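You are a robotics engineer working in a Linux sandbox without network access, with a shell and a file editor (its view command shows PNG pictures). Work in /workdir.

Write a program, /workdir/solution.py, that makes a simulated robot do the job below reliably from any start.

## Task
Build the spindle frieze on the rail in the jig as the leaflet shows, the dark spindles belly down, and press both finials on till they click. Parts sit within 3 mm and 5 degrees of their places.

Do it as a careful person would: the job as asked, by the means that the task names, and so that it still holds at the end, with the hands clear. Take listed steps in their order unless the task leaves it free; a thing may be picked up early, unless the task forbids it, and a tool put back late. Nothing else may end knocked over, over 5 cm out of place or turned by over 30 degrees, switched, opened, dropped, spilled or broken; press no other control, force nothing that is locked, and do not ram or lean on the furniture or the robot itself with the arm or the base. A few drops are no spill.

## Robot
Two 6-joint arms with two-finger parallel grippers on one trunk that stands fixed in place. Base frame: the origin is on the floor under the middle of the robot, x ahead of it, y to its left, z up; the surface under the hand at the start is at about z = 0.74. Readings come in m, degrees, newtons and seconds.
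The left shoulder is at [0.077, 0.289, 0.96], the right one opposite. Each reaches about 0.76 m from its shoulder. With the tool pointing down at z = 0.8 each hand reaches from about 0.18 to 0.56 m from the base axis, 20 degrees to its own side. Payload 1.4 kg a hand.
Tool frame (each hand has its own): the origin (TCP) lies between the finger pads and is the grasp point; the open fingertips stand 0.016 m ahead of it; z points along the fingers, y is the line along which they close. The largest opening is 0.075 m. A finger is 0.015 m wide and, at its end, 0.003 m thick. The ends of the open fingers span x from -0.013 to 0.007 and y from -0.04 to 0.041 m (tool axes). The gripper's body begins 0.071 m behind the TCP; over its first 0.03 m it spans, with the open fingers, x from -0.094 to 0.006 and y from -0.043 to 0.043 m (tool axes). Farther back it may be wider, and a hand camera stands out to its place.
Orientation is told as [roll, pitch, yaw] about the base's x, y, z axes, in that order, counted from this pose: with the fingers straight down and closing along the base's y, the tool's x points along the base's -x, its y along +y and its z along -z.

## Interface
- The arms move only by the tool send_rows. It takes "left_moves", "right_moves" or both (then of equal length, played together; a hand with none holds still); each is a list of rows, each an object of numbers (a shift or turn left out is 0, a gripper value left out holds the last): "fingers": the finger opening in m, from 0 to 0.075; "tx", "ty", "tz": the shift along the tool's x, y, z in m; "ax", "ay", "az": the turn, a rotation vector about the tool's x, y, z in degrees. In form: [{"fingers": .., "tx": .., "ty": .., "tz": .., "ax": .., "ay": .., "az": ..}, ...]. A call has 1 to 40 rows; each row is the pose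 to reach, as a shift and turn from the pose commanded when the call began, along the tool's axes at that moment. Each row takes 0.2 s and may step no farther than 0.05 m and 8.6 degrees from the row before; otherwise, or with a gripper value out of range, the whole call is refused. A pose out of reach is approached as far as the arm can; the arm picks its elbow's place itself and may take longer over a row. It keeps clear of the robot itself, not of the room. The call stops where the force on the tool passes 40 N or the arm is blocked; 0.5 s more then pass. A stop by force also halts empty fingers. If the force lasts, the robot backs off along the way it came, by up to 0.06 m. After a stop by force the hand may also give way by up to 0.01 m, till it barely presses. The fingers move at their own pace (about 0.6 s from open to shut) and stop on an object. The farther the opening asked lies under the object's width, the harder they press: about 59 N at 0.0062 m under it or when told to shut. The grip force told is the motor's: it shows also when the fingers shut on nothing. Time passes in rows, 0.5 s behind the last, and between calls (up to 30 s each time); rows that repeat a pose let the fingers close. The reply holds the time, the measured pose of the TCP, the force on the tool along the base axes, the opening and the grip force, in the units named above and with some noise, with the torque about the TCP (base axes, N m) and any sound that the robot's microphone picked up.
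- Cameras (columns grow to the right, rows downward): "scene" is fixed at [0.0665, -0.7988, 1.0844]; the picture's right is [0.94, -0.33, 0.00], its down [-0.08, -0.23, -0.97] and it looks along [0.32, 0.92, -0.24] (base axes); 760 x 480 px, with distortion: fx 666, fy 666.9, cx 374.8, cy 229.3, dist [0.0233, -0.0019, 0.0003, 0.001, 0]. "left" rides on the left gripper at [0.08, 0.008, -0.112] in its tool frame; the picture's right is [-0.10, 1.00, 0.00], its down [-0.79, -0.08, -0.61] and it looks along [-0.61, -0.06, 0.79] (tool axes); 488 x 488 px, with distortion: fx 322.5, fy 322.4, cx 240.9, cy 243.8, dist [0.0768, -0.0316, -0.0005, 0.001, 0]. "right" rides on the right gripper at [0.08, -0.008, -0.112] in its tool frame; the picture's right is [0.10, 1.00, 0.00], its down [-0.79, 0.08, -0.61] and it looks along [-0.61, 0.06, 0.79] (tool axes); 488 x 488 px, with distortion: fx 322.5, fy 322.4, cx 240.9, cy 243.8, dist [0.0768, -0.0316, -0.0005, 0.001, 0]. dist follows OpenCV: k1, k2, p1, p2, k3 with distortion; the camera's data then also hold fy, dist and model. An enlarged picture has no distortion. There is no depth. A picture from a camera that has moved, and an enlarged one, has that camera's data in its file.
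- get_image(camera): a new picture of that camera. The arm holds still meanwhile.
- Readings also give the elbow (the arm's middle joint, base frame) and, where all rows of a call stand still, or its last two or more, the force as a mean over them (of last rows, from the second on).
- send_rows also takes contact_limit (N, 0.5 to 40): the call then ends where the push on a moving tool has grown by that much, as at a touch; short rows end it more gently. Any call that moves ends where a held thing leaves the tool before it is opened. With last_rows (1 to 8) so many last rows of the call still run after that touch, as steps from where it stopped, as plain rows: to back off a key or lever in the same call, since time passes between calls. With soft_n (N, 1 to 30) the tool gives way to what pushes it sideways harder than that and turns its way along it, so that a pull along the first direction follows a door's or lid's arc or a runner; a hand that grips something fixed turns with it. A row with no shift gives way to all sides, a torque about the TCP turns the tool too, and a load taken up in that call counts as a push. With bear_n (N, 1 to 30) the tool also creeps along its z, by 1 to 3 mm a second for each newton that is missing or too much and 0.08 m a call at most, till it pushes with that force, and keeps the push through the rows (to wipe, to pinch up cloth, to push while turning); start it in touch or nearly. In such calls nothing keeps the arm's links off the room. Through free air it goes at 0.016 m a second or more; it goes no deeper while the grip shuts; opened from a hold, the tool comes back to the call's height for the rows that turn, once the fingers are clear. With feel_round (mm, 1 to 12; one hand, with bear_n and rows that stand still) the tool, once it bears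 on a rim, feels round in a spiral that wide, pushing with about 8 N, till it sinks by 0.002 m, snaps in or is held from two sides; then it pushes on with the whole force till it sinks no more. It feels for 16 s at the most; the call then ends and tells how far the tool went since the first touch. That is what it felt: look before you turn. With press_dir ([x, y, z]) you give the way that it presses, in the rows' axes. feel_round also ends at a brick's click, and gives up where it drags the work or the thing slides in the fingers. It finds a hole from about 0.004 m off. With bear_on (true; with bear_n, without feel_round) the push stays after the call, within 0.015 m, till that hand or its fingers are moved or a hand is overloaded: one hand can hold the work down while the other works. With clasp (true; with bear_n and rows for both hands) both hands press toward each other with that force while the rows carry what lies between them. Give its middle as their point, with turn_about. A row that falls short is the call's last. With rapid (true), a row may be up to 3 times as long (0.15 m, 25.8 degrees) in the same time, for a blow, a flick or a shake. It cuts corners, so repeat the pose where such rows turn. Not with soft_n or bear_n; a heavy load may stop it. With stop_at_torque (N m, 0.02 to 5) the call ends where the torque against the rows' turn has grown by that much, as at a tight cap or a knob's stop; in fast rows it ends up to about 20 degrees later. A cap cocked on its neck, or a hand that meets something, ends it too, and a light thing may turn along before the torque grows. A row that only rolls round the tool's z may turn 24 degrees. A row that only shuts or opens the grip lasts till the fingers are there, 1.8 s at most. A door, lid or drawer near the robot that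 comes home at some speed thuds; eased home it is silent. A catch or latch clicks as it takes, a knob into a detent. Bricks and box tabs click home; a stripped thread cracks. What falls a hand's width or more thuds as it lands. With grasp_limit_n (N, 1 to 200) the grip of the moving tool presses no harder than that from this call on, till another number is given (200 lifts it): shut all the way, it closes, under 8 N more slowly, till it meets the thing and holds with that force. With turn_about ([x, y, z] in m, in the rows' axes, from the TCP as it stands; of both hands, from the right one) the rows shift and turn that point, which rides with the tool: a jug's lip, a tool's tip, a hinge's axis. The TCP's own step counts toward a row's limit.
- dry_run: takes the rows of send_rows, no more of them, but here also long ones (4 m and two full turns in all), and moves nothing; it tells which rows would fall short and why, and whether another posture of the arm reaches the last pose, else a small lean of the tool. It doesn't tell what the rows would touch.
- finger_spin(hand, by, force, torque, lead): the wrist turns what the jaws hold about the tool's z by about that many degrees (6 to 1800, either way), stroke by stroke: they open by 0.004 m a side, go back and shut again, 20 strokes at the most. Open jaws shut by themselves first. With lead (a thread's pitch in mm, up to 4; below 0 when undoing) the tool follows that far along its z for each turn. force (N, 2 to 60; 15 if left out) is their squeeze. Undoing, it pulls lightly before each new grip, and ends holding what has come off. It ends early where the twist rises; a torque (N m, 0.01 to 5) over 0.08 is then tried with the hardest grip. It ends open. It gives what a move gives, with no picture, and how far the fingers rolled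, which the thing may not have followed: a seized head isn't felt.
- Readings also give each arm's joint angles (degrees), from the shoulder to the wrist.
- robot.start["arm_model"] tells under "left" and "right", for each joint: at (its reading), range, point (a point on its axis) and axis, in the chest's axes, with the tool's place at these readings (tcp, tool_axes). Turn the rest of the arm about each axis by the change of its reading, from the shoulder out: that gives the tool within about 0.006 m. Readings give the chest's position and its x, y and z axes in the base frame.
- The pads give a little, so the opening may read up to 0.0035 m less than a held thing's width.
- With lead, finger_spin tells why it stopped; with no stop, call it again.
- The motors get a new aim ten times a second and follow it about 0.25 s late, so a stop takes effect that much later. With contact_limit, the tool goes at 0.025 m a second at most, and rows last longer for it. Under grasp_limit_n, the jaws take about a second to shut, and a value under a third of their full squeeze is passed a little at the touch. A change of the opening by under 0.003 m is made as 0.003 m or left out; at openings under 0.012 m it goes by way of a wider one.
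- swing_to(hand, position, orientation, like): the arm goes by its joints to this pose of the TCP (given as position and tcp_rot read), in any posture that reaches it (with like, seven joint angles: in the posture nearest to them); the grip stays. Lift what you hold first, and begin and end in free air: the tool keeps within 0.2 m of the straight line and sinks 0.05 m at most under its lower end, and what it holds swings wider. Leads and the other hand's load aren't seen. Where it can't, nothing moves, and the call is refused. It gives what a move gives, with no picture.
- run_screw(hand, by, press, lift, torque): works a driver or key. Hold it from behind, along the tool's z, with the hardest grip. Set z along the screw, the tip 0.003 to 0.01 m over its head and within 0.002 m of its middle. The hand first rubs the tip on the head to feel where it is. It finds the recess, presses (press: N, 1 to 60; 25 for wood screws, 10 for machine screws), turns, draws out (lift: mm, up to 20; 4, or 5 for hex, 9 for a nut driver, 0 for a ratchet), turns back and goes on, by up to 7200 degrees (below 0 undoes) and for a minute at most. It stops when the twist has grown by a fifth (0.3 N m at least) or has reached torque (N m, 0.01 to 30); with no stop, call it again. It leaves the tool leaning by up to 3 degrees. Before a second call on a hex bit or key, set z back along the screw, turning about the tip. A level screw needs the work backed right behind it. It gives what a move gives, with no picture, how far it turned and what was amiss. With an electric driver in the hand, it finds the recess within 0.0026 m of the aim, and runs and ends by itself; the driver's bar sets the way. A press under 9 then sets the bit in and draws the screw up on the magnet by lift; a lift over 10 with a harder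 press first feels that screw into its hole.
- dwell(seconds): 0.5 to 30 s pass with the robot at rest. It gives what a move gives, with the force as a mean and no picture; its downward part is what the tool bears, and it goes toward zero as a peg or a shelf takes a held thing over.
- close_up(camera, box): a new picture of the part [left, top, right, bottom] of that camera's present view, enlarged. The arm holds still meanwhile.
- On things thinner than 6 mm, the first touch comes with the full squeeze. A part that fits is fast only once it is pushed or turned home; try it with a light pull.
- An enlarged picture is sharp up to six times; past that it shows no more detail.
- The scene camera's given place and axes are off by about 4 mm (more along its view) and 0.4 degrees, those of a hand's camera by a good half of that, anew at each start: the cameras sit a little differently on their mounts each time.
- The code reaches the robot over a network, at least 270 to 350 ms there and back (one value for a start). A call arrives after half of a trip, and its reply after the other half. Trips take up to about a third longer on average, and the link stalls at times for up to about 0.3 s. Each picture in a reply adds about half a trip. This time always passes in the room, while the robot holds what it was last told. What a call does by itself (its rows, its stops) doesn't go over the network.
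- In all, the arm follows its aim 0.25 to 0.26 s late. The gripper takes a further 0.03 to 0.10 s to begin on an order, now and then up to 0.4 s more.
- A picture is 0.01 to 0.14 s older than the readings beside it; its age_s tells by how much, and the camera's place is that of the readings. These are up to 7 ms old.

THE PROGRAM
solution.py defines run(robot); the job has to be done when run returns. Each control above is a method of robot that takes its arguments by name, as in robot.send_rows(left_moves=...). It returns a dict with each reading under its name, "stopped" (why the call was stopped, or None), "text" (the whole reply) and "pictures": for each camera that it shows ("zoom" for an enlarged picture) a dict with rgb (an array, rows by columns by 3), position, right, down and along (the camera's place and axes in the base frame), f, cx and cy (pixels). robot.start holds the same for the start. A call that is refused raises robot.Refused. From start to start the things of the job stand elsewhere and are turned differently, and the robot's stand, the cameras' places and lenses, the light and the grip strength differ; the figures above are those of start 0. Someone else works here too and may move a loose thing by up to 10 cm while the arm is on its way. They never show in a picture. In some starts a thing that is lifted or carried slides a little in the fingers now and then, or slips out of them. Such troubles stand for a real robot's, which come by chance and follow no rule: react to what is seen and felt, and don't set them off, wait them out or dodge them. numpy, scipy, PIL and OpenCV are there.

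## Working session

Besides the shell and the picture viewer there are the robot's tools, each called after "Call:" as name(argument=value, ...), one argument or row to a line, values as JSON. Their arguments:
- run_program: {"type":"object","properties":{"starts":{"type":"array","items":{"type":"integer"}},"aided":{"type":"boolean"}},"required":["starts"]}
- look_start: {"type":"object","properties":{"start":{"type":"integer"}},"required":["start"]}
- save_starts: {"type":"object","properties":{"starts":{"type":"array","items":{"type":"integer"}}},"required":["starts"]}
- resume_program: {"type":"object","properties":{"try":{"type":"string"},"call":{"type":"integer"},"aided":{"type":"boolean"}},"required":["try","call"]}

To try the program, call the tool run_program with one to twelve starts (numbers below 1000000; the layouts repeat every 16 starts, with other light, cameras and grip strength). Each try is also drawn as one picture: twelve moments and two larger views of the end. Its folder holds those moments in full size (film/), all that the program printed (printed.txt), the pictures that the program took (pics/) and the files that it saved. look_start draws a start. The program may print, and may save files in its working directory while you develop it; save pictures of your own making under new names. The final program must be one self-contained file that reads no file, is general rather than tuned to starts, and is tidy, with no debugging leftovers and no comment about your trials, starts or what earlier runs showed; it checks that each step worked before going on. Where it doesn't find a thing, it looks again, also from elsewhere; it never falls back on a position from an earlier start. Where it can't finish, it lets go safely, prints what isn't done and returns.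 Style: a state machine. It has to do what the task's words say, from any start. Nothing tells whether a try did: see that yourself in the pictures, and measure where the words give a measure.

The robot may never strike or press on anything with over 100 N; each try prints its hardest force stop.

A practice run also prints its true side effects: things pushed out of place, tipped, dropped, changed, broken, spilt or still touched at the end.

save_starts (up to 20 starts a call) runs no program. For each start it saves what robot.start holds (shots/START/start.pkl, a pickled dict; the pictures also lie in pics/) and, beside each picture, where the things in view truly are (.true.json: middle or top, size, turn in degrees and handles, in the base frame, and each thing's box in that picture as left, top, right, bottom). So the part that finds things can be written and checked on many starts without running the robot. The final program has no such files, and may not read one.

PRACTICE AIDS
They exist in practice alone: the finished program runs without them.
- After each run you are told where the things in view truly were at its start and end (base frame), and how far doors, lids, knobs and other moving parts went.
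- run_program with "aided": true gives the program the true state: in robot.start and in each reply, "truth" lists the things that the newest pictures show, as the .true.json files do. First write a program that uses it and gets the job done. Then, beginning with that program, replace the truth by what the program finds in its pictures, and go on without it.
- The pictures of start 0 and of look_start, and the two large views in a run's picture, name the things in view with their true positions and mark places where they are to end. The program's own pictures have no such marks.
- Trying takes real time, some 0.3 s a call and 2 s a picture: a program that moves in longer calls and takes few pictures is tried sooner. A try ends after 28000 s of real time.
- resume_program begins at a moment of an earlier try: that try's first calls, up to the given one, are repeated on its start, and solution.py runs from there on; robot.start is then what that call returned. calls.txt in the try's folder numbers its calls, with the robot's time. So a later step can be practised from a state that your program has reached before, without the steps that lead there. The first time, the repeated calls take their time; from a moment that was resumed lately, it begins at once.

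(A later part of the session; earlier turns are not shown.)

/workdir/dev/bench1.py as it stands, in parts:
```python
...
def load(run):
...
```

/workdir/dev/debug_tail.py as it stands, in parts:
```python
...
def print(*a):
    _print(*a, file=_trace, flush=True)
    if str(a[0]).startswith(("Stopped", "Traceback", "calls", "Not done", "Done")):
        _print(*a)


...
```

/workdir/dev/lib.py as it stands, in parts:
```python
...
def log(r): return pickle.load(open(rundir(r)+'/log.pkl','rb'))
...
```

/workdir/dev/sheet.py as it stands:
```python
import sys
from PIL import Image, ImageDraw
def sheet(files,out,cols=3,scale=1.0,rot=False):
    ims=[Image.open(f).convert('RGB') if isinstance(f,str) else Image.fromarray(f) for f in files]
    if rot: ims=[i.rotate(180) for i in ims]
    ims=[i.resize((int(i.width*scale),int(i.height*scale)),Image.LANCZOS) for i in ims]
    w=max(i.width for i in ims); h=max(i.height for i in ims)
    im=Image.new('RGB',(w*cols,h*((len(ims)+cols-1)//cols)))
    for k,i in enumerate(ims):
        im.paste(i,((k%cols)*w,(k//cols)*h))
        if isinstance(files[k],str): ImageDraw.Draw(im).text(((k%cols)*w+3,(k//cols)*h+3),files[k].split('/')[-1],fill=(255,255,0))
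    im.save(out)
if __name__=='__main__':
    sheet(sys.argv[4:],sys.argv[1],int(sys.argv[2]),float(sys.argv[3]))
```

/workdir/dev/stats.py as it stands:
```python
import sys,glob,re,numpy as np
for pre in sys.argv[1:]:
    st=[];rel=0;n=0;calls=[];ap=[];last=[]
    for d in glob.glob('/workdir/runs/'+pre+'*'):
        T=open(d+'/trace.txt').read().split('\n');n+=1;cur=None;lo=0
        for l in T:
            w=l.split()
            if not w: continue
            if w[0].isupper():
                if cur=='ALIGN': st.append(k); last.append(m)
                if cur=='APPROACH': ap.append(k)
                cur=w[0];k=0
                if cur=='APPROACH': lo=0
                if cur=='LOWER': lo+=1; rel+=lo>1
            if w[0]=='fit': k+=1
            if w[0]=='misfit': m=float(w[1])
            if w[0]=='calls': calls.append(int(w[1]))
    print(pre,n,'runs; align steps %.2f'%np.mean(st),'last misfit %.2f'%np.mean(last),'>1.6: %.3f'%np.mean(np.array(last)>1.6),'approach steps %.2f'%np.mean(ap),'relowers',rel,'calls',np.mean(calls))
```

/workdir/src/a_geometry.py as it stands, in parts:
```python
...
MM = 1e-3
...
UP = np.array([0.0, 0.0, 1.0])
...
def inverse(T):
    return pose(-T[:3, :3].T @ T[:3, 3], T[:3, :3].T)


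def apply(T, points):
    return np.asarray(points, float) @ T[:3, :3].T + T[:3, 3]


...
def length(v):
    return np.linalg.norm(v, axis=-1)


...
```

Call:
run_program(
  starts=[60,61,62,63,64,65,66,67,68,69,70,71],
  aided=true,
)

```text
start 60: the program ran to its end; ended at 600 s after 312 calls; force stops 0; side effects: none; picture: runs/017_start60/film.png
truly, at the start (base frame, m): top rail middle [0.277, 0.127, 0.751], turned -85.0 degrees; ball spindle middle [0.345, 0.365, 0.81], turned -90.0 degrees; vase spindle middle [0.29, 0.365, 0.81], turned -90.0 degrees; ball spindle middle [0.4, 0.365, 0.81], turned -90.0 degrees; vase spindle middle [0.455, 0.365, 0.81], turned -90.0 degrees; ball spindle middle [0.51, 0.365, 0.81], turned -90.0 degrees; end post middle [0.435, -0.175, 0.82], turned -90.0 degrees; end post middle [0.5, -0.175, 0.82], turned -90.0 degrees; acorn finial middle [0.321, -0.168, 0.778], turned -102.0 degrees; acorn finial middle [0.37, -0.17, 0.778], turned -81.0 degrees; bottom rail middle [0.41, 0.095, 0.763], turned -90.0 degrees; lift crank wheel middle [0.28, 0.81, 1.017], turned to -0.0 degrees (shut 0.0, open 2880.0); brass lever middle [0.288, -0.415, 0.755], turned -90.0 degrees; steel lever middle [0.345, -0.415, 0.755], turned -90.0 degrees; dead bolt middle [0.475, -0.394, 0.748], turned -90.0 degrees
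truly, at the end (base frame, m): top rail middle [0.41, 0.095, 0.885], turned -90.0 degrees; ball spindle middle [0.41, -0.009, 0.824], turned -150.0 degrees; vase spindle middle [0.41, 0.043, 0.824], turned -150.0 degrees; ball spindle middle [0.41, 0.095, 0.824], turned -135.0 degrees; vase spindle middle [0.41, 0.147, 0.824], turned -120.0 degrees; ball spindle middle [0.41, 0.199, 0.824], turned -105.0 degrees; end post middle [0.41, 0.251, 0.834], turned 0.0 degrees; end post middle [0.41, -0.061, 0.834], turned 0.0 degrees; acorn finial middle [0.41, 0.251, 0.915], turned -40.0 degrees; acorn finial middle [0.41, -0.061, 0.915], turned -67.0 degrees; brass lever middle [0.288, -0.415, 0.755], turned -90.0 degrees; steel lever middle [0.345, -0.415, 0.755], turned -90.0 degrees; copper lever middle [0.401, -0.415, 0.755], turned -90.0 degrees; dead bolt middle [0.475, -0.394, 0.748], turned -90.0 degrees; latch bolt middle [0.535, -0.4, 0.747], turned -90.0 degrees; bottom rail middle [0.41, 0.095, 0.763], turned -90.0 degrees
truly, parts that move: lift crank wheel turns from 0 (shut) to 2880 (open) degrees: -0 at the start, -0 to -0 on the way, -0 at the end
Done: the frieze is built.
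calls 312 real 747 cpu 112

start 61: the program ran to its end; ended at 595 s after 321 calls; force stops 0; side effects: none; picture: runs/017_start61/film.png
truly, at the start (base frame, m): top rail middle [0.333, -0.147, 0.751], turned -104.0 degrees; ball spindle middle [0.395, 0.165, 0.81], turned -90.0 degrees; vase spindle middle [0.34, 0.165, 0.81], turned -90.0 degrees; ball spindle middle [0.45, 0.165, 0.81], turned -90.0 degrees; vase spindle middle [0.505, 0.165, 0.81], turned -90.0 degrees; ball spindle middle [0.56, 0.165, 0.81], turned -90.0 degrees; end post middle [0.485, -0.375, 0.82], turned -90.0 degrees; end post middle [0.55, -0.375, 0.82], turned -90.0 degrees; acorn finial middle [0.341, -0.386, 0.778], turned -88.0 degrees; acorn finial middle [0.394, -0.374, 0.778], turned -84.0 degrees; lift crank wheel middle [0.33, 0.61, 1.017], turned to -0.0 degrees (shut 0.0, open 2880.0); brass lever middle [0.338, -0.615, 0.755], turned -90.0 degrees; steel lever middle [0.395, -0.615, 0.755], turned -90.0 degrees; copper lever middle [0.451, -0.615, 0.755], turned -90.0 degrees; lift brake lever middle [0.509, 0.665, 0.805], turned to -0.0 degrees (shut 0.0, open 25.0); dead bolt middle [0.525, -0.594, 0.748], turned -90.0 degrees
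truly, at the end (base frame, m): top rail middle [0.46, -0.105, 0.885], turned -90.0 degrees; ball spindle middle [0.46, -0.209, 0.824], turned -150.0 degrees; vase spindle middle [0.46, -0.157, 0.824], turned -135.0 degrees; ball spindle middle [0.46, -0.105, 0.824], turned -120.0 degrees; vase spindle middle [0.46, -0.053, 0.824], turned -120.0 degrees; ball spindle middle [0.46, -0.001, 0.824], turned -120.0 degrees; end post middle [0.46, 0.051, 0.834], turned 0.0 degrees; end post middle [0.46, -0.261, 0.834], turned 0.0 degrees; acorn finial middle [0.46, 0.051, 0.915], turned -26.0 degrees; acorn finial middle [0.46, -0.261, 0.915], turned -70.0 degrees; lift crank wheel middle [0.33, 0.61, 1.017], turned to -0.0 degrees (shut 0.0, open 2880.0); brass lever middle [0.338, -0.615, 0.755], turned -90.0 degrees; steel lever middle [0.395, -0.615, 0.755], turned -90.0 degrees; bottom rail middle [0.46, -0.105, 0.763], turned -90.0 degrees; copper lever middle [0.451, -0.615, 0.755], turned -90.0 degrees; dead bolt middle [0.525, -0.594, 0.748], turned -90.0 degrees
truly, parts that move: lift crank wheel turns from 0 (shut) to 2880 (open) degrees: -0 at the start, -0 to -0 on the way, -0 at the end; lift brake lever turns from 0 (shut) to 25 (open) degrees: -0 at the start, -0 to -0 on the way, -0 at the end
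Done: the frieze is built.
calls 321 real 760 cpu 116

start 62: the program ran to its end; ended at 665 s after 364 calls; force stops 0; side effects: none; picture: runs/017_start62/film.png
truly, at the start (base frame, m): top rail middle [0.372, 0.031, 0.751], turned -92.0 degrees; ball spindle middle [0.445, 0.315, 0.81], turned -90.0 degrees; vase spindle middle [0.39, 0.315, 0.81], turned -90.0 degrees; ball spindle middle [0.5, 0.315, 0.81], turned -90.0 degrees; vase spindle middle [0.555, 0.315, 0.81], turned -90.0 degrees; ball spindle middle [0.61, 0.315, 0.81], turned -90.0 degrees; end post middle [0.535, -0.225, 0.82], turned -90.0 degrees; end post middle [0.6, -0.225, 0.82], turned -90.0 degrees; acorn finial middle [0.42, -0.217, 0.778], turned -93.0 degrees; acorn finial middle [0.479, -0.228, 0.778], turned -87.0 degrees; brass lever middle [0.388, -0.465, 0.755], turned -90.0 degrees; steel lever middle [0.445, -0.465, 0.755], turned -90.0 degrees; copper lever middle [0.501, -0.465, 0.755], turned -90.0 degrees; bottom rail middle [0.51, 0.045, 0.763], turned -90.0 degrees; cross screwdriver middle [0.38, -0.685, 0.755], turned 90.0 degrees; dead bolt middle [0.575, -0.444, 0.748], turned -90.0 degrees
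truly, at the end (base frame, m): top rail middle [0.51, 0.045, 0.885], turned -90.0 degrees; ball spindle middle [0.509, -0.059, 0.824], turned -135.0 degrees; vase spindle middle [0.51, -0.007, 0.824], turned -135.0 degrees; ball spindle middle [0.51, 0.045, 0.824], turned -120.0 degrees; vase spindle middle [0.51, 0.097, 0.824], turned -105.0 degrees; ball spindle middle [0.51, 0.149, 0.824], turned -105.0 degrees; end post middle [0.511, 0.201, 0.835], turned 0.0 degrees; end post middle [0.51, -0.111, 0.834], turned 0.0 degrees; acorn finial middle [0.511, 0.201, 0.915], turned -41.0 degrees; acorn finial middle [0.51, -0.111, 0.915], turned -79.0 degrees; brass lever middle [0.388, -0.465, 0.755], turned -90.0 degrees; steel lever middle [0.445, -0.465, 0.755], turned -90.0 degrees; copper lever middle [0.501, -0.465, 0.755], turned -90.0 degrees; dead bolt middle [0.575, -0.444, 0.748], turned -90.0 degrees; cross screwdriver middle [0.38, -0.685, 0.755], turned 90.0 degrees
truly, parts that move: lift crank wheel turns from 0 (shut) to 2880 (open) degrees: -0 at the start, -0 to -0 on the way, -0 at the end
Done: the frieze is built.
calls 364 real 838 cpu 128

start 63: the program ran to its end; ended at 644 s after 343 calls; force stops 0; side effects: none; picture: runs/017_start63/film.png
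truly, at the start (base frame, m): top rail middle [0.379, -0.025, 0.751], turned -98.0 degrees; ball spindle middle [0.445, 0.265, 0.81], turned -90.0 degrees; vase spindle middle [0.39, 0.265, 0.81], turned -90.0 degrees; ball spindle middle [0.5, 0.265, 0.81], turned -90.0 degrees; vase spindle middle [0.555, 0.265, 0.81], turned -90.0 degrees; ball spindle middle [0.61, 0.265, 0.81], turned -90.0 degrees; end post middle [0.535, -0.275, 0.82], turned -90.0 degrees; end post middle [0.6, -0.275, 0.82], turned -90.0 degrees; acorn finial middle [0.401, -0.27, 0.778], turned -85.0 degrees; acorn finial middle [0.489, -0.267, 0.778], turned -90.0 degrees; brass lever middle [0.388, -0.515, 0.755], turned -90.0 degrees; lift crank wheel middle [0.38, 0.71, 1.017], turned to -0.0 degrees (shut 0.0, open 2880.0); steel lever middle [0.445, -0.515, 0.755], turned -90.0 degrees; copper lever middle [0.501, -0.515, 0.755], turned -90.0 degrees; cross screwdriver middle [0.38, -0.735, 0.755], turned 90.0 degrees; dead bolt middle [0.575, -0.494, 0.748], turned -90.0 degrees
truly, at the end (base frame, m): top rail middle [0.51, -0.005, 0.885], turned -90.0 degrees; ball spindle middle [0.51, -0.109, 0.824], turned -135.0 degrees; vase spindle middle [0.51, -0.057, 0.824], turned -150.0 degrees; ball spindle middle [0.51, -0.005, 0.824], turned -119.0 degrees; vase spindle middle [0.51, 0.047, 0.824], turned -135.0 degrees; ball spindle middle [0.51, 0.099, 0.824], turned -120.0 degrees; end post middle [0.51, 0.151, 0.834], turned -90.0 degrees; end post middle [0.51, -0.161, 0.835], turned 0.0 degrees; acorn finial middle [0.51, 0.151, 0.915], turned -39.0 degrees; acorn finial middle [0.51, -0.161, 0.915], turned -75.0 degrees; brass lever middle [0.388, -0.515, 0.755],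 turned -90.0 degrees; steel lever middle [0.445, -0.515, 0.755], turned -90.0 degrees; lift crank wheel middle [0.38, 0.71, 1.017], turned to -0.0 degrees (shut 0.0, open 2880.0); copper lever middle [0.501, -0.515, 0.755], turned -90.0 degrees; dead bolt middle [0.575, -0.494, 0.748], turned -90.0 degrees
truly, parts that move: lift crank wheel turns from 0 (shut) to 2880 (open) degrees: -0 at the start, -0 to -0 on the way, -0 at the end
Done: the frieze is built.
calls 343 real 806 cpu 127

start 64: the program ran to its end; ended at 630 s after 332 calls; force stops 0; side effects: none; picture: runs/017_start64/film.png
truly, at the start (base frame, m): top rail middle [0.291, 0.031, 0.751], turned 96.0 degrees; ball spindle middle [0.345, 0.265, 0.81], turned -90.0 degrees; vase spindle middle [0.29, 0.265, 0.81], turned -90.0 degrees; ball spindle middle [0.4, 0.265, 0.81], turned -90.0 degrees; vase spindle middle [0.455, 0.265, 0.81], turned -90.0 degrees; ball spindle middle [0.51, 0.265, 0.81], turned -90.0 degrees; end post middle [0.435, -0.275, 0.82], turned -90.0 degrees; end post middle [0.5, -0.275, 0.82], turned -90.0 degrees; acorn finial middle [0.309, -0.281, 0.778], turned -87.0 degrees; acorn finial middle [0.38, -0.269, 0.778], turned -103.0 degrees; lift crank wheel middle [0.28, 0.71, 1.017], turned to -0.0 degrees (shut 0.0, open 2880.0); brass lever middle [0.288, -0.515, 0.755], turned -90.0 degrees; steel lever middle [0.345, -0.515, 0.755], turned -90.0 degrees; copper lever middle [0.401, -0.515, 0.755], turned -90.0 degrees; dead bolt middle [0.475, -0.494, 0.748], turned -90.0 degrees; cross screwdriver middle [0.28, -0.735, 0.755], turned 90.0 degrees
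truly, at the end (base frame, m): top rail middle [0.41, -0.005, 0.885], turned 90.0 degrees; ball spindle middle [0.41, -0.109, 0.824], turned -120.0 degrees; vase spindle middle [0.41, -0.057, 0.824], turned -120.0 degrees; ball spindle middle [0.41, -0.005, 0.824], turned -135.0 degrees; vase spindle middle [0.41, 0.047, 0.824], turned -135.0 degrees; ball spindle middle [0.41, 0.099, 0.824], turned -120.0 degrees; end post middle [0.41, 0.151, 0.834], turned 0.0 degrees; end post middle [0.41, -0.161, 0.834], turned 0.0 degrees; acorn finial middle [0.41, -0.161, 0.915], turned -99.0 degrees; acorn finial middle [0.41, 0.151, 0.915], turned -61.0 degrees; brass lever middle [0.288, -0.515, 0.755], turned -90.0 degrees; steel lever middle [0.345, -0.515, 0.755], turned -90.0 degrees; copper lever middle [0.401, -0.515, 0.755], turned -90.0 degrees; lift crank wheel middle [0.28, 0.71, 1.017], turned to -0.0 degrees (shut 0.0, open 2880.0); dead bolt middle [0.475, -0.494, 0.748], turned -90.0 degrees; latch bolt middle [0.535, -0.5, 0.747], turned -90.0 degrees
truly, parts that move: lift crank wheel turns from 0 (shut) to 2880 (open) degrees: -0 at the start, -0 to -0 on the way, -0 at the end
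Done: the frieze is built.
calls 332 real 811 cpu 126

start 65: the program ran to its end; ended at 579 s after 300 calls; force stops 0; side effects: none; picture: runs/017_start65/film.png
truly, at the start (base frame, m): top rail middle [0.357, -0.05, 0.751], turned 89.0 degrees; ball spindle middle [0.395, 0.265, 0.81], turned -90.0 degrees; vase spindle middle [0.34, 0.265, 0.81], turned -90.0 degrees; ball spindle middle [0.45, 0.265, 0.81], turned -90.0 degrees; vase spindle middle [0.505, 0.265, 0.81], turned -90.0 degrees; ball spindle middle [0.56, 0.265, 0.81], turned -90.0 degrees; end post middle [0.485, -0.275, 0.82], turned -90.0 degrees; end post middle [0.55, -0.275, 0.82], turned -90.0 degrees; acorn finial middle [0.347, -0.28, 0.778], turned -102.0 degrees; acorn finial middle [0.414, -0.281, 0.778], turned -87.0 degrees; bottom rail middle [0.46, -0.005, 0.763], turned -90.0 degrees
truly, at the end (base frame, m): top rail middle [0.46, -0.005, 0.885], turned 90.0 degrees; ball spindle middle [0.46, -0.108, 0.824], turned -135.0 degrees; vase spindle middle [0.46, -0.057, 0.824], turned -135.0 degrees; ball spindle middle [0.46, -0.005, 0.824], turned -135.0 degrees; vase spindle middle [0.46, 0.047, 0.824], turned -135.0 degrees; ball spindle middle [0.46, 0.1, 0.824], turned -120.0 degrees; end post middle [0.46, 0.151, 0.834], turned -90.0 degrees; end post middle [0.46, -0.16, 0.834], turned 0.0 degrees; acorn finial middle [0.46, 0.151, 0.915], turned -101.0 degrees; acorn finial middle [0.46, -0.16, 0.915], turned -72.0 degrees; brass lever middle [0.338, -0.515, 0.755], turned -90.0 degrees; steel lever middle [0.395, -0.515, 0.755], turned -90.0 degrees; copper lever middle [0.451, -0.515, 0.755], turned -90.0 degrees; lift crank wheel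 middle [0.33, 0.71, 1.017], turned to -0.0 degrees (shut 0.0, open 2880.0); dead bolt middle [0.525, -0.494, 0.748], turned -90.0 degrees; latch bolt middle [0.585, -0.5, 0.747], turned -90.0 degrees
truly, parts that move: lift crank wheel turns from 0 (shut) to 2880 (open) degrees: -0 at the start, -0 to -0 on the way, -0 at the end
Done: the frieze is built.
calls 300 real 712 cpu 107

start 66: the program ran to its end; ended at 646 s after 348 calls; force stops 0; side effects: none; picture: runs/017_start66/film.png
truly, at the start (base frame, m): top rail middle [0.394, -0.03, 0.751], turned -100.0 degrees; ball spindle middle [0.445, 0.215, 0.81], turned -90.0 degrees; vase spindle middle [0.39, 0.215, 0.81], turned -90.0 degrees; ball spindle middle [0.5, 0.215, 0.81], turned -90.0 degrees; vase spindle middle [0.555, 0.215, 0.81], turned -90.0 degrees; ball spindle middle [0.61, 0.215, 0.81], turned -90.0 degrees; end post middle [0.535, -0.325, 0.82], turned -90.0 degrees; end post middle [0.6, -0.325, 0.82], turned -90.0 degrees; acorn finial middle [0.409, -0.324, 0.778], turned -113.0 degrees; acorn finial middle [0.488, -0.333, 0.778], turned -84.0 degrees; brass lever middle [0.388, -0.565, 0.755], turned -90.0 degrees; steel lever middle [0.445, -0.565, 0.755], turned -90.0 degrees; bottom rail middle [0.51, -0.055, 0.763], turned -90.0 degrees; copper lever middle [0.501, -0.565, 0.755], turned -90.0 degrees; cross screwdriver middle [0.38, -0.785, 0.755], turned 90.0 degrees; dead bolt middle [0.575, -0.544, 0.748], turned -90.0 degrees
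truly, at the end (base frame, m): top rail middle [0.51, -0.055, 0.885], turned -90.0 degrees; ball spindle middle [0.51, -0.159, 0.824], turned -120.0 degrees; vase spindle middle [0.511, -0.108, 0.824], turned -135.0 degrees; ball spindle middle [0.51, -0.056, 0.824], turned -105.0 degrees; vase spindle middle [0.51, -0.003, 0.824], turned -90.0 degrees; ball spindle middle [0.51, 0.049, 0.824], turned -105.0 degrees; end post middle [0.51, 0.101, 0.834], turned -90.0 degrees; end post middle [0.511, -0.211, 0.834], turned -90.0 degrees; acorn finial middle [0.511, -0.211, 0.915], turned -98.0 degrees; acorn finial middle [0.51, 0.101, 0.915], turned -38.0 degrees; brass lever middle [0.388, -0.565, 0.755], turned -90.0 degrees; steel lever middle [0.445, -0.565, 0.755], turned -90.0 degrees; copper lever middle [0.501, -0.565, 0.755], turned -90.0 degrees; dead bolt middle [0.575, -0.544, 0.748], turned -90.0 degrees
truly, parts that move: lift crank wheel turns from 0 (shut) to 2880 (open) degrees: -0 at the start, -0 to -0 on the way, -0 at the end
Done: the frieze is built.
calls 348 real 826 cpu 131

start 67: the program ran to its end; ended at 622 s after 328 calls; force stops 0; side effects: none; picture: runs/017_start67/film.png
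truly, at the start (base frame, m): top rail middle [0.425, -0.03, 0.751], turned 82.0 degrees; ball spindle middle [0.445, 0.215, 0.81], turned -90.0 degrees; vase spindle middle [0.39, 0.215, 0.81], turned -90.0 degrees; ball spindle middle [0.5, 0.215, 0.81], turned -90.0 degrees; vase spindle middle [0.555, 0.215, 0.81], turned -90.0 degrees; ball spindle middle [0.61, 0.215, 0.81], turned -90.0 degrees; end post middle [0.535, -0.325, 0.82], turned -90.0 degrees; end post middle [0.6, -0.325, 0.82], turned -90.0 degrees; acorn finial middle [0.422, -0.333, 0.778], turned -87.0 degrees; acorn finial middle [0.491, -0.329, 0.778], turned -84.0 degrees; lift crank wheel middle [0.38, 0.66, 1.017], turned to -0.0 degrees (shut 0.0, open 2880.0); brass lever middle [0.388, -0.565, 0.755], turned -90.0 degrees; steel lever middle [0.445, -0.565, 0.755], turned -90.0 degrees; copper lever middle [0.501, -0.565, 0.755], turned -90.0 degrees; lift brake lever middle [0.559, 0.715, 0.805], turned to -0.0 degrees (shut 0.0, open 25.0); cross screwdriver middle [0.38, -0.785, 0.755], turned 90.0 degrees
truly, at the end (base frame, m): top rail middle [0.511, -0.055, 0.885], turned 90.0 degrees; ball spindle middle [0.51, -0.159, 0.824], turned -120.0 degrees; vase spindle middle [0.511, -0.107, 0.824], turned -135.0 degrees; ball spindle middle [0.511, -0.055, 0.824], turned -105.0 degrees; vase spindle middle [0.51, -0.003, 0.824], turned -90.0 degrees; ball spindle middle [0.51, 0.049, 0.824], turned -105.0 degrees; end post middle [0.511, 0.101, 0.834], turned -90.0 degrees; end post middle [0.51, -0.211, 0.834], turned 0.0 degrees; acorn finial middle [0.511, 0.101, 0.915], turned -42.0 degrees; acorn finial middle [0.51, -0.211, 0.915], turned -68.0 degrees; lift crank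 wheel middle [0.38, 0.66, 1.017], turned to -0.0 degrees (shut 0.0, open 2880.0); brass lever middle [0.388, -0.565, 0.755], turned -90.0 degrees; steel lever middle [0.445, -0.565, 0.755], turned -90.0 degrees; copper lever middle [0.501, -0.565, 0.755], turned -90.0 degrees; dead bolt middle [0.575, -0.544, 0.748], turned -90.0 degrees
truly, parts that move: lift crank wheel turns from 0 (shut) to 2880 (open) degrees: -0 at the start, -0 to -0 on the way, -0 at the end; lift brake lever turns from 0 (shut) to 25 (open) degrees: -0 at the start, -0 to -0 on the way, -0 at the end
Done: the frieze is built.
calls 328 real 790 cpu 119

start 68: the program ran to its end; ended at 601 s after 324 calls; force stops 0; side effects: none; picture: runs/017_start68/film.png
truly, at the start (base frame, m): top rail middle [0.382, -0.065, 0.751], turned 72.0 degrees; ball spindle middle [0.445, 0.265, 0.81], turned -90.0 degrees; vase spindle middle [0.39, 0.265, 0.81], turned -90.0 degrees; ball spindle middle [0.5, 0.265, 0.81], turned -90.0 degrees; vase spindle middle [0.555, 0.265, 0.81], turned -90.0 degrees; ball spindle middle [0.61, 0.265, 0.81], turned -90.0 degrees; end post middle [0.535, -0.275, 0.82], turned -90.0 degrees; end post middle [0.6, -0.275, 0.82], turned -90.0 degrees; acorn finial middle [0.417, -0.281, 0.778], turned -90.0 degrees; acorn finial middle [0.483, -0.273, 0.778], turned -88.0 degrees; brass lever middle [0.388, -0.515, 0.755], turned -90.0 degrees; steel lever middle [0.445, -0.515, 0.755], turned -90.0 degrees; copper lever middle [0.501, -0.515, 0.755], turned -90.0 degrees; bottom rail middle [0.51, -0.005, 0.763], turned -90.0 degrees; cross screwdriver middle [0.38, -0.735, 0.755], turned 90.0 degrees; dead bolt middle [0.575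, -0.494, 0.748], turned -90.0 degrees
truly, at the end (base frame, m): top rail middle [0.51, -0.005, 0.885], turned 90.0 degrees; ball spindle middle [0.51, -0.11, 0.824], turned -135.0 degrees; vase spindle middle [0.51, -0.058, 0.824], turned -150.0 degrees; ball spindle middle [0.51, -0.006, 0.824], turned -120.0 degrees; vase spindle middle [0.51, 0.046, 0.824], turned -135.0 degrees; ball spindle middle [0.51, 0.098, 0.824], turned -120.0 degrees; end post middle [0.51, 0.151, 0.834], turned -89.0 degrees; end post middle [0.51, -0.161, 0.834], turned 0.0 degrees; acorn finial middle [0.51, 0.151, 0.915], turned -71.0 degrees; acorn finial middle [0.51, -0.161, 0.915], turned -72.0 degrees; brass lever middle [0.388, -0.515, 0.755], turned -90.0 degrees; steel lever middle [0.445, -0.515, 0.755], turned -90.0 degrees; copper lever middle [0.501, -0.515, 0.755], turned -90.0 degrees; dead bolt middle [0.575, -0.494, 0.748], turned -90.0 degrees
truly, parts that move: lift crank wheel turns from 0 (shut) to 2880 (open) degrees: -0 at the start, -0 to -0 on the way, -0 at the end
Done: the frieze is built.
calls 324 real 767 cpu 118

start 69: the program ran to its end; ended at 678 s after 346 calls; force stops 0; side effects: none; picture: runs/017_start69/film.png
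truly, at the start (base frame, m): top rail middle [0.286, -0.112, 0.751], turned -91.0 degrees; ball spindle middle [0.395, 0.315, 0.81], turned -90.0 degrees; vase spindle middle [0.34, 0.315, 0.81], turned -90.0 degrees; ball spindle middle [0.45, 0.315, 0.81], turned -90.0 degrees; vase spindle middle [0.505, 0.315, 0.81], turned -90.0 degrees; ball spindle middle [0.56, 0.315, 0.81], turned -90.0 degrees; end post middle [0.485, -0.225, 0.82], turned -90.0 degrees; end post middle [0.55, -0.225, 0.82], turned -90.0 degrees; acorn finial middle [0.341, -0.224, 0.778], turned -106.0 degrees; acorn finial middle [0.44, -0.218, 0.778], turned -82.0 degrees; bottom rail middle [0.46, 0.045, 0.763], turned -90.0 degrees; steel lever middle [0.395, -0.465, 0.755], turned -90.0 degrees; copper lever middle [0.451, -0.465, 0.755], turned -90.0 degrees; dead bolt middle [0.525, -0.444, 0.748], turned -90.0 degrees
truly, at the end (base frame, m): top rail middle [0.46, 0.045, 0.885], turned -90.0 degrees; ball spindle middle [0.459, -0.059, 0.824], turned -135.0 degrees; vase spindle middle [0.46, -0.007, 0.824], turned -135.0 degrees; ball spindle middle [0.46, 0.044, 0.824], turned -120.0 degrees; vase spindle middle [0.46, 0.096, 0.824], turned -105.0 degrees; ball spindle middle [0.459, 0.148, 0.824], turned -120.0 degrees; end post middle [0.459, 0.201, 0.834], turned 0.0 degrees; end post middle [0.46, -0.111, 0.834], turned 0.0 degrees; acorn finial middle [0.459, 0.201, 0.915], turned -63.0 degrees; acorn finial middle [0.46, -0.111, 0.915], turned -68.0 degrees; brass lever middle [0.338, -0.465, 0.755], turned -90.0 degrees; steel lever middle [0.395, -0.465, 0.755], turned -90.0 degrees; copper lever middle [0.451, -0.465, 0.755], turned -90.0 degrees; dead bolt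 middle [0.525, -0.444, 0.748], turned -90.0 degrees; latch bolt middle [0.585, -0.45, 0.747], turned -90.0 degrees; cross screwdriver middle [0.33, -0.685, 0.755], turned 90.0 degrees
truly, parts that move: lift crank wheel turns from 0 (shut) to 2880 (open) degrees: -0 at the start, -0 to -0 on the way, -0 at the end
Done: the frieze is built.
calls 346 real 818 cpu 126

start 70: the program ran to its end; ended at 611 s after 317 calls; force stops 0; side effects: none; picture: runs/017_start70/film.png
truly, at the start (base frame, m): top rail middle [0.403, 0.144, 0.751], turned 103.0 degrees; ball spindle middle [0.445, 0.365, 0.81], turned -90.0 degrees; vase spindle middle [0.39, 0.365, 0.81], turned -90.0 degrees; ball spindle middle [0.5, 0.365, 0.81], turned -90.0 degrees; vase spindle middle [0.555, 0.365, 0.81], turned -90.0 degrees; ball spindle middle [0.61, 0.365, 0.81], turned -90.0 degrees; end post middle [0.535, -0.175, 0.82], turned -90.0 degrees; end post middle [0.6, -0.175, 0.82], turned -90.0 degrees; acorn finial middle [0.417, -0.169, 0.778], turned -91.0 degrees; acorn finial middle [0.486, -0.166, 0.778], turned -90.0 degrees; brass lever middle [0.388, -0.415, 0.755], turned -90.0 degrees; steel lever middle [0.445, -0.415, 0.755], turned -90.0 degrees; copper lever middle [0.501, -0.415, 0.755], turned -90.0 degrees; cross screwdriver middle [0.38, -0.635, 0.755], turned 90.0 degrees; lift crank wheel middle [0.38, 0.81, 1.017], turned to -0.0 degrees (shut 0.0, open 2880.0); dead bolt middle [0.575, -0.394, 0.748], turned -90.0 degrees
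truly, at the end (base frame, m): top rail middle [0.51, 0.095, 0.885], turned 90.0 degrees; ball spindle middle [0.51, -0.009, 0.824], turned -135.0 degrees; vase spindle middle [0.51, 0.043, 0.824], turned -120.0 degrees; ball spindle middle [0.51, 0.095, 0.824], turned -135.0 degrees; vase spindle middle [0.51, 0.147, 0.824], turned -105.0 degrees; ball spindle middle [0.51, 0.199, 0.824], turned -106.0 degrees; end post middle [0.511, 0.251, 0.834], turned 0.0 degrees; end post middle [0.51, -0.061, 0.834], turned 0.0 degrees; acorn finial middle [0.511, 0.251, 0.915], turned -28.0 degrees; acorn finial middle [0.51, -0.061, 0.915], turned -77.0 degrees; brass lever middle [0.388, -0.415, 0.755], turned -90.0 degrees; steel lever middle [0.445, -0.415, 0.755], turned -90.0 degrees; copper lever middle [0.501, -0.415, 0.755], turned -90.0 degrees; dead bolt middle [0.575, -0.394, 0.748], turned -90.0 degrees; cross screwdriver middle [0.38, -0.635, 0.755], turned 90.0 degrees; bottom rail middle [0.51, 0.095, 0.763], turned -90.0 degrees
truly, parts that move: lift crank wheel turns from 0 (shut) to 2880 (open) degrees: -0 at the start, -0 to -0 on the way, -0 at the end
Done: the frieze is built.
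calls 317 real 757 cpu 113

start 71: the program ran to its end; ended at 683 s after 386 calls; force stops 0; side effects: none; picture: runs/017_start71/film.png
truly, at the start (base frame, m): top rail middle [0.295, 0.025, 0.751], turned 80.0 degrees; ball spindle middle [0.345, 0.315, 0.81], turned -90.0 degrees; vase spindle middle [0.29, 0.315, 0.81], turned -90.0 degrees; ball spindle middle [0.4, 0.315, 0.81], turned -90.0 degrees; vase spindle middle [0.455, 0.315, 0.81], turned -90.0 degrees; ball spindle middle [0.51, 0.315, 0.81], turned -90.0 degrees; end post middle [0.435, -0.225, 0.82], turned -90.0 degrees; end post middle [0.5, -0.225, 0.82], turned -90.0 degrees; acorn finial middle [0.314, -0.236, 0.778], turned -89.0 degrees; acorn finial middle [0.372, -0.219, 0.778], turned -89.0 degrees; bottom rail middle [0.41, 0.045, 0.763], turned -90.0 degrees; leaflet middle [0.686, -0.048, 0.873], turned -94.0 degrees; dead bolt middle [0.475, -0.444, 0.748], turned -90.0 degrees; steel lever middle [0.345, -0.465, 0.755], turned -90.0 degrees; brass lever middle [0.288, -0.465, 0.755], turned -90.0 degrees
truly, at the end (base frame, m): top rail middle [0.41, 0.045, 0.885], turned 90.0 degrees; ball spindle middle [0.41, -0.058, 0.824], turned -135.0 degrees; vase spindle middle [0.41, -0.006, 0.824], turned -135.0 degrees; ball spindle middle [0.41, 0.045, 0.824], turned -121.0 degrees; vase spindle middle [0.41, 0.097, 0.824], turned -120.0 degrees; ball spindle middle [0.41, 0.149, 0.824], turned -120.0 degrees; end post middle [0.41, 0.201, 0.834], turned 90.0 degrees; end post middle [0.41, -0.111, 0.834], turned 0.0 degrees; acorn finial middle [0.41, 0.201, 0.915], turned -43.0 degrees; acorn finial middle [0.41, -0.111, 0.915], turned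 -75.0 degrees; brass lever middle [0.288, -0.465, 0.755], turned -90.0 degrees; steel lever middle [0.345, -0.465, 0.755], turned -90.0 degrees; copper lever middle [0.401, -0.465, 0.755], turned -90.0 degrees; dead bolt middle [0.475, -0.444, 0.748], turned -90.0 degrees; latch bolt middle [0.535, -0.45, 0.747], turned -90.0 degrees; lift crank wheel middle [0.28, 0.76, 1.017], turned to -0.0 degrees (shut 0.0, open 2880.0)
truly, parts that move: lift crank wheel turns from 0 (shut) to 2880 (open) degrees: -0 at the start, -0 to -0 on the way, -0 at the end
Done: the frieze is built.
calls 386 real 863 cpu 140
```

```bash
cd /workdir && python3 dev/odd.py 017; python3 dev/stats.py 016 017
```

```text
017_start60 DONE ['calls 312 real 747 cpu 112'] approaches 13 unplaced 0
017_start61 DONE ['calls 321 real 760 cpu 116'] approaches 12 unplaced 0
017_start62 DONE ['calls 364 real 838 cpu 128'] approaches 13 unplaced 0
017_start63 DONE ['calls 343 real 806 cpu 127'] approaches 13 unplaced 0 
     jump@258 finial [5.1, -1.2, -0.1, -0.0, -0.0]
017_start64 DONE ['calls 332 real 811 cpu 126'] approaches 12 unplaced 0 
     relower2@230(top rail +0 | left 15 -85) 
     HUNT@284 
     jump@291 finial [4.6, 0.2, -0.0, -0.1, 0.0]
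017_start65 DONE ['calls 300 real 712 cpu 107'] approaches 12 unplaced 0 
     jump@90 vase [3.8, -4.1, -0.3, -2.2, -2.1] 
     jump@163 post [0.9, 1.2, -18.3, 0.5, -0.5]
017_start66 DONE ['calls 348 real 826 cpu 131'] approaches 13 unplaced 0 
     HUNT@306
017_start67 DONE ['calls 328 real 790 cpu 119'] approaches 13 unplaced 0
017_start68 DONE ['calls 324 real 767 cpu 118'] approaches 12 unplaced 0 
     jump@124 vase [4.5, -6.1, -0.5, -3.1, -2.3] 
     HUNT@193 
     jump@196 top [380.3, -66.4, 740.0, -0.0, -0.0] 
     jump@211 top [0.2, -4.9, -1.5, -0.1, 0.6]
017_start69 DONE ['calls 346 real 818 cpu 126'] approaches 13 unplaced 1 
     jump@260 finial [5.5, -0.3, -0.2, -0.0, 0.1] 
     jump@273 finial [1.0, -1.3, 3.7, 0.4, -0.1]
017_start70 DONE ['calls 317 real 757 cpu 113'] approaches 13 unplaced 0
017_start71 DONE ['calls 386 real 863 cpu 140'] approaches 14 unplaced 0 
     relower2@286(top rail +0 | right 20 80) 
     jump@303 finial [4.9, -0.4, -0.3, -0.0, -0.0]
016 12 runs; align steps 3.78 last misfit 0.84 >1.6: 0.045 approach steps 3.00 relowers 5 calls 334.75
017 12 runs; align steps 3.96 last misfit 0.83 >1.6: 0.023 approach steps 3.19 relowers 2 calls 335.0833333333333
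```

```bash
cd /workdir && grep -n -B8 -A22 "fit 163 " runs/017_start65/trace.txt | cut -c1-150; cat dev/t27.py; grep -n -B3 -A3 '!!' runs/017_start69/trace.txt | cut -c1-160
```

```text
158-    fit 156 r post [0.96] moved [ 0.2  0.  -0.1 -0.  -0.1  0. ] err [ 0.1  0.  -0.1]
159-CLOSE 156 
160-LIFT 157 width 27.2
161-    fit 159 r post [0.97, 0.95] moved [-0.2  0.2  0.2  0.5  0.1  0.2] err [ 0.2  0.5 -0.7]
162-CARRY 159 
163-ALIGN 160 
164-    fit 161 r post [0.99, 0.99] moved [ 0.1 -0.1  0.1 -0.  -0.  -0.1] err [-0.1  0.2 -1.2]
165-      misfit 3.0 up 7.9 lean 0.8
166:    fit 163 r post [0.66, 0.98] moved [  0.9   1.2 -18.3   0.5  -0.5   0.1] err [-0.3  0.2 -1.2]
167-      misfit 0.9 up -17.3 lean 0.9
168-    fit 165 r post [0.95, 0.94] moved [-0.  -0.2 -0.  -0.1 -0.   0.1] err [ 0.1  1.  -0.7]
169-      misfit 1.4 up 0.3 lean 0.3
170-    fit 167 r post [0.94, 0.94] moved [-0. -0. -0. -0.  0.  0.] err [-0.5  1.2 -1.4]
171-      misfit 1.5 up 0.6 lean 0.4
172-    fit 169 r post [0.95, 0.96] moved [ 0.  0. -0. -0. -0.  0.] err [-0.5  1.2 -0.5]
173-      misfit 1.4 up 0.5 lean 0.5
174-LOWER 169 
175-    fit 171 r post [0.98, 0.98] moved [ 0.   0.1 -0.   0.   0.  -0. ] err [-0.6  1.2 -1.4]
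176-      misfit 1.4 up 8.7 lean 0.4
177-    fit 173 r post [0.98, 0.98] moved [-0.   0.1  0.   0.1  0.  -0. ] err [-0.5 -0.1 -1. ]
178-      misfit 0.2 up -0.1 lean 0.4
179-RELEASE 173 
180-CHECK 175 
181-    fit 176 r post [0.97, 0.97] moved [ 0.1  1.  -0.5  0.1  0.3  0.1] err [-0.1  0.9 -0.6]
182-      misfit 1.3 up -0.6 lean 0.3
183-CHOOSE 176 
184-INSPECT 176 
185-    fit 178 r ball spindle [0.96, 0.97] moved [-0.   0.4  0.2  0.  -0.   0. ] err [-0.   0.4  0.2]
186-      misfit 0.4 up 0.2 lean 0.0
187-    fit 178 r ball spindle [0.97, 0.92] moved [ 0.2 -0.   0.2  0.2 -0.1 -0. ] err [ 0.  -0.2  0.2]
188-      misfit 0.2 up 0.2 lean 0.2
from lib import *
# truth-based slides: pose of the held part's middle in the tool frame over time
for r in sorted(glob.glob('/workdir/runs/'+sys.argv[1]+'*')):
    L=pickle.load(open(r+'/log.pkl','rb')); prev=None; out=[]
    for e in L:
        if e['kind']=='camera': cam=e
        if e['kind']=='state': prev=None
        if e['kind']=='locate' and e['held'] and e['err'] is not None and cam['placed']:
            mid={"post":60,"finial":18,"top rail":11}.get(e['name'],50)
            true=apply(e['T'],mid*MM*UP)-e['err']*MM; p=apply(cam['mount']@inverse(cam['T']),true)/MM
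            if prev is not None and length(p-prev[0])>2: out.append(f"{e['name']} {prev[1]}->{e['n']} d {p-prev[0]} width {prev[2]/MM:.1f}->{cam['opening']/MM:.1f}")
            prev=(p,e['n'],cam['opening'])
    print(r[-7:],*out,sep='\n   ')
236-CHOOSE 219 
237-APPROACH 219 top rail at +0 mm along the rail | left tilt 15 heading -91
238-    fit 221 l top rail [0.99] moved [ 0.3 -0.4 -0.4 -0.2 -0.  -0.1] err [ 0.1 -0.  -0.4]
239:   !! camera not placed, picture 223 36 0.42
240-    fit 223 l top rail [1.0] moved [-0.4  0.1  0.2 -0.   0.   0. ] err [-0.2  0.1 -0.2]
241-CLOSE 223 
242-LIFT 224 width 35.5
```

```bash
cd /workdir && cat > dev/t42.py <<'E'
from lib import *
# true slides, with the state and the time since the grip
for pre in sys.argv[1:]:
  for r in sorted(glob.glob('/workdir/runs/'+pre+'*')):
    if not os.path.exists(r+'/log.pkl'): continue
    L=pickle.load(open(r+'/log.pkl','rb')); prev=None; t={}; shut=None; n0=0
    for e in L:
        if e['kind']=='call':
            t[e['n']]=e['reply'].get('t',t.get(e['n']-1))
            if e['name']=='send_rows' and any(v[0].get('fingers')==0 for k,v in e['kw'].items() if k.endswith('moves')): shut=e['n']; prev=None
        if e['kind']=='camera': cam=e
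        if e['kind']=='state': prev=None
        if e['kind']=='locate' and e['held'] and e['err'] is not None and cam['placed']:
            mid={"post":60,"finial":18,"top rail":11}.get(e['name'],50)
            true=apply(e['T'],mid*MM*UP)-e['err']*MM; p=apply(cam['mount']@inverse(cam['T']),true)/MM
            if prev is None: prev=(apply(cam['mount']@inverse(cam['T']),apply(e['before'],mid*MM*UP))/MM,shut,cam['opening'])
            if length(p-prev[0])>3 and e['n']!=prev[1]: print(r[-11:],f"{e['name']:13s} calls +{prev[1]-shut}..+{e['n']-shut} t {t[prev[1]]-t[shut]:.0f}..{t[e['n']]-t[shut]:.0f} d {(p-prev[0]).round(0)} (call {e['n']})")
            prev=(p,e['n'],cam['opening'])
E
python3 dev/t42.py 011 012 013 016 017
```

```text
/011_start0 finial        calls +0..+2 t 0..2 d [-1. -3. -4.] (call 221)
/011_start0 finial        calls +2..+4 t 2..10 d [-2.  4.  2.] (call 223)
011_start11 finial        calls +0..+2 t 0..2 d [ 2. -4. -3.] (call 230)
011_start11 finial        calls +2..+4 t 2..10 d [-1.  4.  2.] (call 232)
011_start13 post          calls +2..+4 t 2..16 d [2. 0. 5.] (call 157)
011_start13 post          calls +0..+2 t 0..2 d [ 3.  1. 12.] (call 213)
/012_start1 vase spindle  calls +8..+10 t 14..17 d [ 3. -1. -1.] (call 136)
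012_start12 finial        calls +0..+2 t 0..2 d [ 3. -6. -2.] (call 275)
012_start12 finial        calls +2..+4 t 2..12 d [-2.  4.  1.] (call 277)
/012_start2 finial        calls +0..+2 t 0..2 d [ 1.  2. -4.] (call 290)
/012_start5 finial        calls +0..+2 t 0..2 d [ 4.  1. -1.] (call 297)
/012_start5 finial        calls +2..+4 t 2..8 d [-5. -1.  1.] (call 299)
013_start19 finial        calls +4..+6 t 11..13 d [ 3. -0. -3.] (call 261)
013_start20 post          calls +2..+4 t 2..9 d [ 1. -1.  3.] (call 180)
013_start23 finial        calls +0..+2 t 0..2 d [ 3. -4. -3.] (call 255)
013_start23 finial        calls +2..+4 t 2..10 d [-2.  4.  2.] (call 257)
013_start24 post          calls +0..+2 t 0..2 d [ 5. -1. 20.] (call 183)
013_start26 finial        calls +0..+2 t 0..2 d [ 5. -4. -2.] (call 241)
013_start26 finial        calls +2..+4 t 2..11 d [-2.  3.  2.] (call 243)
013_start27 finial        calls +0..+2 t 0..2 d [ 1. -5. -2.] (call 264)
013_start27 finial        calls +2..+4 t 2..11 d [-0.  5.  0.] (call 266)
013_start31 finial        calls +0..+2 t 0..2 d [ 2. -3. -2.] (call 270)
013_start31 finial        calls +2..+4 t 2..10 d [-2.  5.  1.] (call 272)
013_start32 finial        calls +0..+2 t 0..2 d [ 2. -5. -4.] (call 343)
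013_start32 finial        calls +2..+4 t 2..10 d [-2.  4.  3.] (call 345)
013_start33 post          calls +2..+4 t 2..14 d [ 2. -1.  4.] (call 141)
013_start37 post          calls +2..+4 t 2..9 d [3. 0. 6.] (call 151)
013_start37 post          calls +0..+2 t 0..2 d [ 4. -0. 20.] (call 210)
013_start37 finial        calls +0..+2 t 0..2 d [ 3. -3. -4.] (call 271)
013_start37 finial        calls +2..+4 t 2..10 d [-2.  4.  2.] (call 273)
013_start45 vase spindle  calls +12..+14 t 20..23 d [ 6.  0. -2.] (call 118)
016_start48 post          calls +2..+4 t 2..9 d [1. 1. 3.] (call 183)
016_start48 finial        calls +0..+2 t 0..2 d [ 2. -4. -2.] (call 243)
016_start48 finial        calls +2..+4 t 2..10 d [-2.  4.  3.] (call 245)
016_start49 finial        calls +0..+2 t 0..2 d [ 2. -0. -3.] (call 236)
016_start53 post          calls +0..+2 t 0..2 d [ 2. -1.  2.] (call 172)
016_start53 finial        calls +0..+2 t 0..2 d [ 2. -4. -4.] (call 281)
016_start53 finial        calls +2..+4 t 2..10 d [-2.  3.  2.] (call 283)
016_start54 finial        calls +0..+2 t 0..2 d [ 2. -4. -3.] (call 261)
016_start54 finial        calls +2..+4 t 2..11 d [-2.  3.  3.] (call 263)
016_start55 finial        calls +0..+2 t 0..2 d [ 2. -3. -5.] (call 242)
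016_start55 finial        calls +2..+4 t 2..10 d [-3.  4.  3.] (call 244)
016_start56 post          calls +0..+2 t 0..2 d [-1.  0. -3.] (call 170)
016_start56 finial        calls +0..+2 t 0..2 d [ 3. -3. -4.] (call 261)
016_start56 finial        calls +2..+4 t 2..11 d [-3.  4.  2.] (call 263)
016_start57 post          calls +0..+2 t 0..2 d [ 5. -0. 21.] (call 160)
016_start58 post          calls +2..+5 t 2..16 d [1. 0. 4.] (call 132)
016_start58 finial        calls +0..+2 t 0..2 d [ 3. -4. -2.] (call 295)
016_start58 finial        calls +2..+4 t 2..10 d [-1.  4.  2.] (call 297)
016_start59 vase spindle  calls +12..+14 t 21..24 d [ 0. -1.  7.] (call 102)
016_start59 post          calls +6..+8 t 11..14 d [ 2. -0. 10.] (call 145)
016_start59 finial        calls +0..+2 t 0..2 d [ 1. -6. -2.] (call 273)
016_start59 finial        calls +2..+4 t 2..10 d [-0.  6. -0.] (call 275)
017_start60 finial        calls +0..+2 t 0..2 d [ 1. -4. -2.] (call 247)
017_start60 finial        calls +2..+4 t 2..12 d [-1.  5.  1.] (call 249)
017_start63 finial        calls +0..+2 t 0..2 d [ 2. -4. -4.] (call 265)
017_start63 finial        calls +2..+4 t 2..11 d [-2.  4.  3.] (call 267)
017_start64 finial        calls +0..+2 t 0..2 d [ 4.  3. -2.] (call 296)
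017_start64 finial        calls +2..+4 t 2..8 d [-5. -1.  2.] (call 298)
017_start65 post          calls +4..+6 t 9..12 d [ 4. -0. 18.] (call 163)
017_start68 vase spindle  calls +2..+4 t 2..9 d [-3. -1.  2.] (call 124)
017_start69 finial        calls +0..+2 t 0..2 d [-1. -6. -5.] (call 271)
017_start69 finial        calls +2..+4 t 2..11 d [-2.  4.  1.] (call 273)
017_start70 finial        calls +0..+2 t 0..2 d [-1. -1. -3.] (call 251)
017_start71 finial        calls +0..+2 t 0..2 d [ 2. -6. -5.] (call 312)
017_start71 finial        calls +2..+4 t 2..11 d [-3.  5.  2.] (call 314)
```

```bash
cd /workdir && grep -n -B4 -A16 "fit 258 " runs/017_start63/trace.txt | cut -c1-150; python3 dev/lib.py 017_start63 258 260 265 267
```

```text
260-      misfit 0.5 up -0.5 lean 0.3
261-CHOOSE 253 
262-APPROACH 253 finial at +156 mm along the rail | left tilt 45 heading -60
263-    fit 256 l finial [0.92] moved [ 0.4 -0.7 -0.3  0.  -0.  -0. ] err [ 0.5 -1.1 -0.3]
264:    fit 258 l finial [0.97] moved [ 5.1 -1.2 -0.1 -0.  -0.  -0. ] err [ 5.7 -2.3 -0.4]
265-    fit 260 l finial [0.92] moved [ 0.1 -0.  -0.1  0.  -0.  -0. ] err [ 5.8 -2.4 -0.5]
266-    fit 262 l finial [0.89] moved [ 0.1 -0.1 -0.   0.  -0.1  0. ] err [ 5.8 -2.5 -0.6]
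267-CLOSE 262 
268-LIFT 263 width 23.8
269-    fit 265 l finial [1.0, 1.0] moved [-0.1  0.5  0.1  0.2 -0.1 -0. ] err [ 6.  -1.7 -1.4]
270-CARRY 265 
271-ALIGN 266 
272-    fit 267 l finial [1.0, 1.0] moved [ 0.3 -0.   0.   0.3 -0.  -0. ] err [ 0.9 -0.4 -0.6]
273-      misfit 4.1 up 9.4 lean 0.3
274-    fit 269 l finial [1.0, 1.0] moved [ 0.   0.  -0.1 -0.   0.   0. ] err [ 0.5  0.2 -0.5]
275-      misfit 2.5 up 0.5 lean 0.3
276-    fit 271 l finial [0.97, 0.97] moved [ 0.1 -0.   0.   0.  -0.1 -0. ] err [ 0.8 -0.5  0.3]
277-      misfit 2.3 up 0.3 lean 0.3
278-    fit 273 l finial [0.97, 0.97] moved [-0.1  0.   0.   0.   0.1  0. ] err [ 0.7 -0.2 -0.1]
279-      misfit 0.9 up 0.9 lean 0.2
280-LOWER 273 
```

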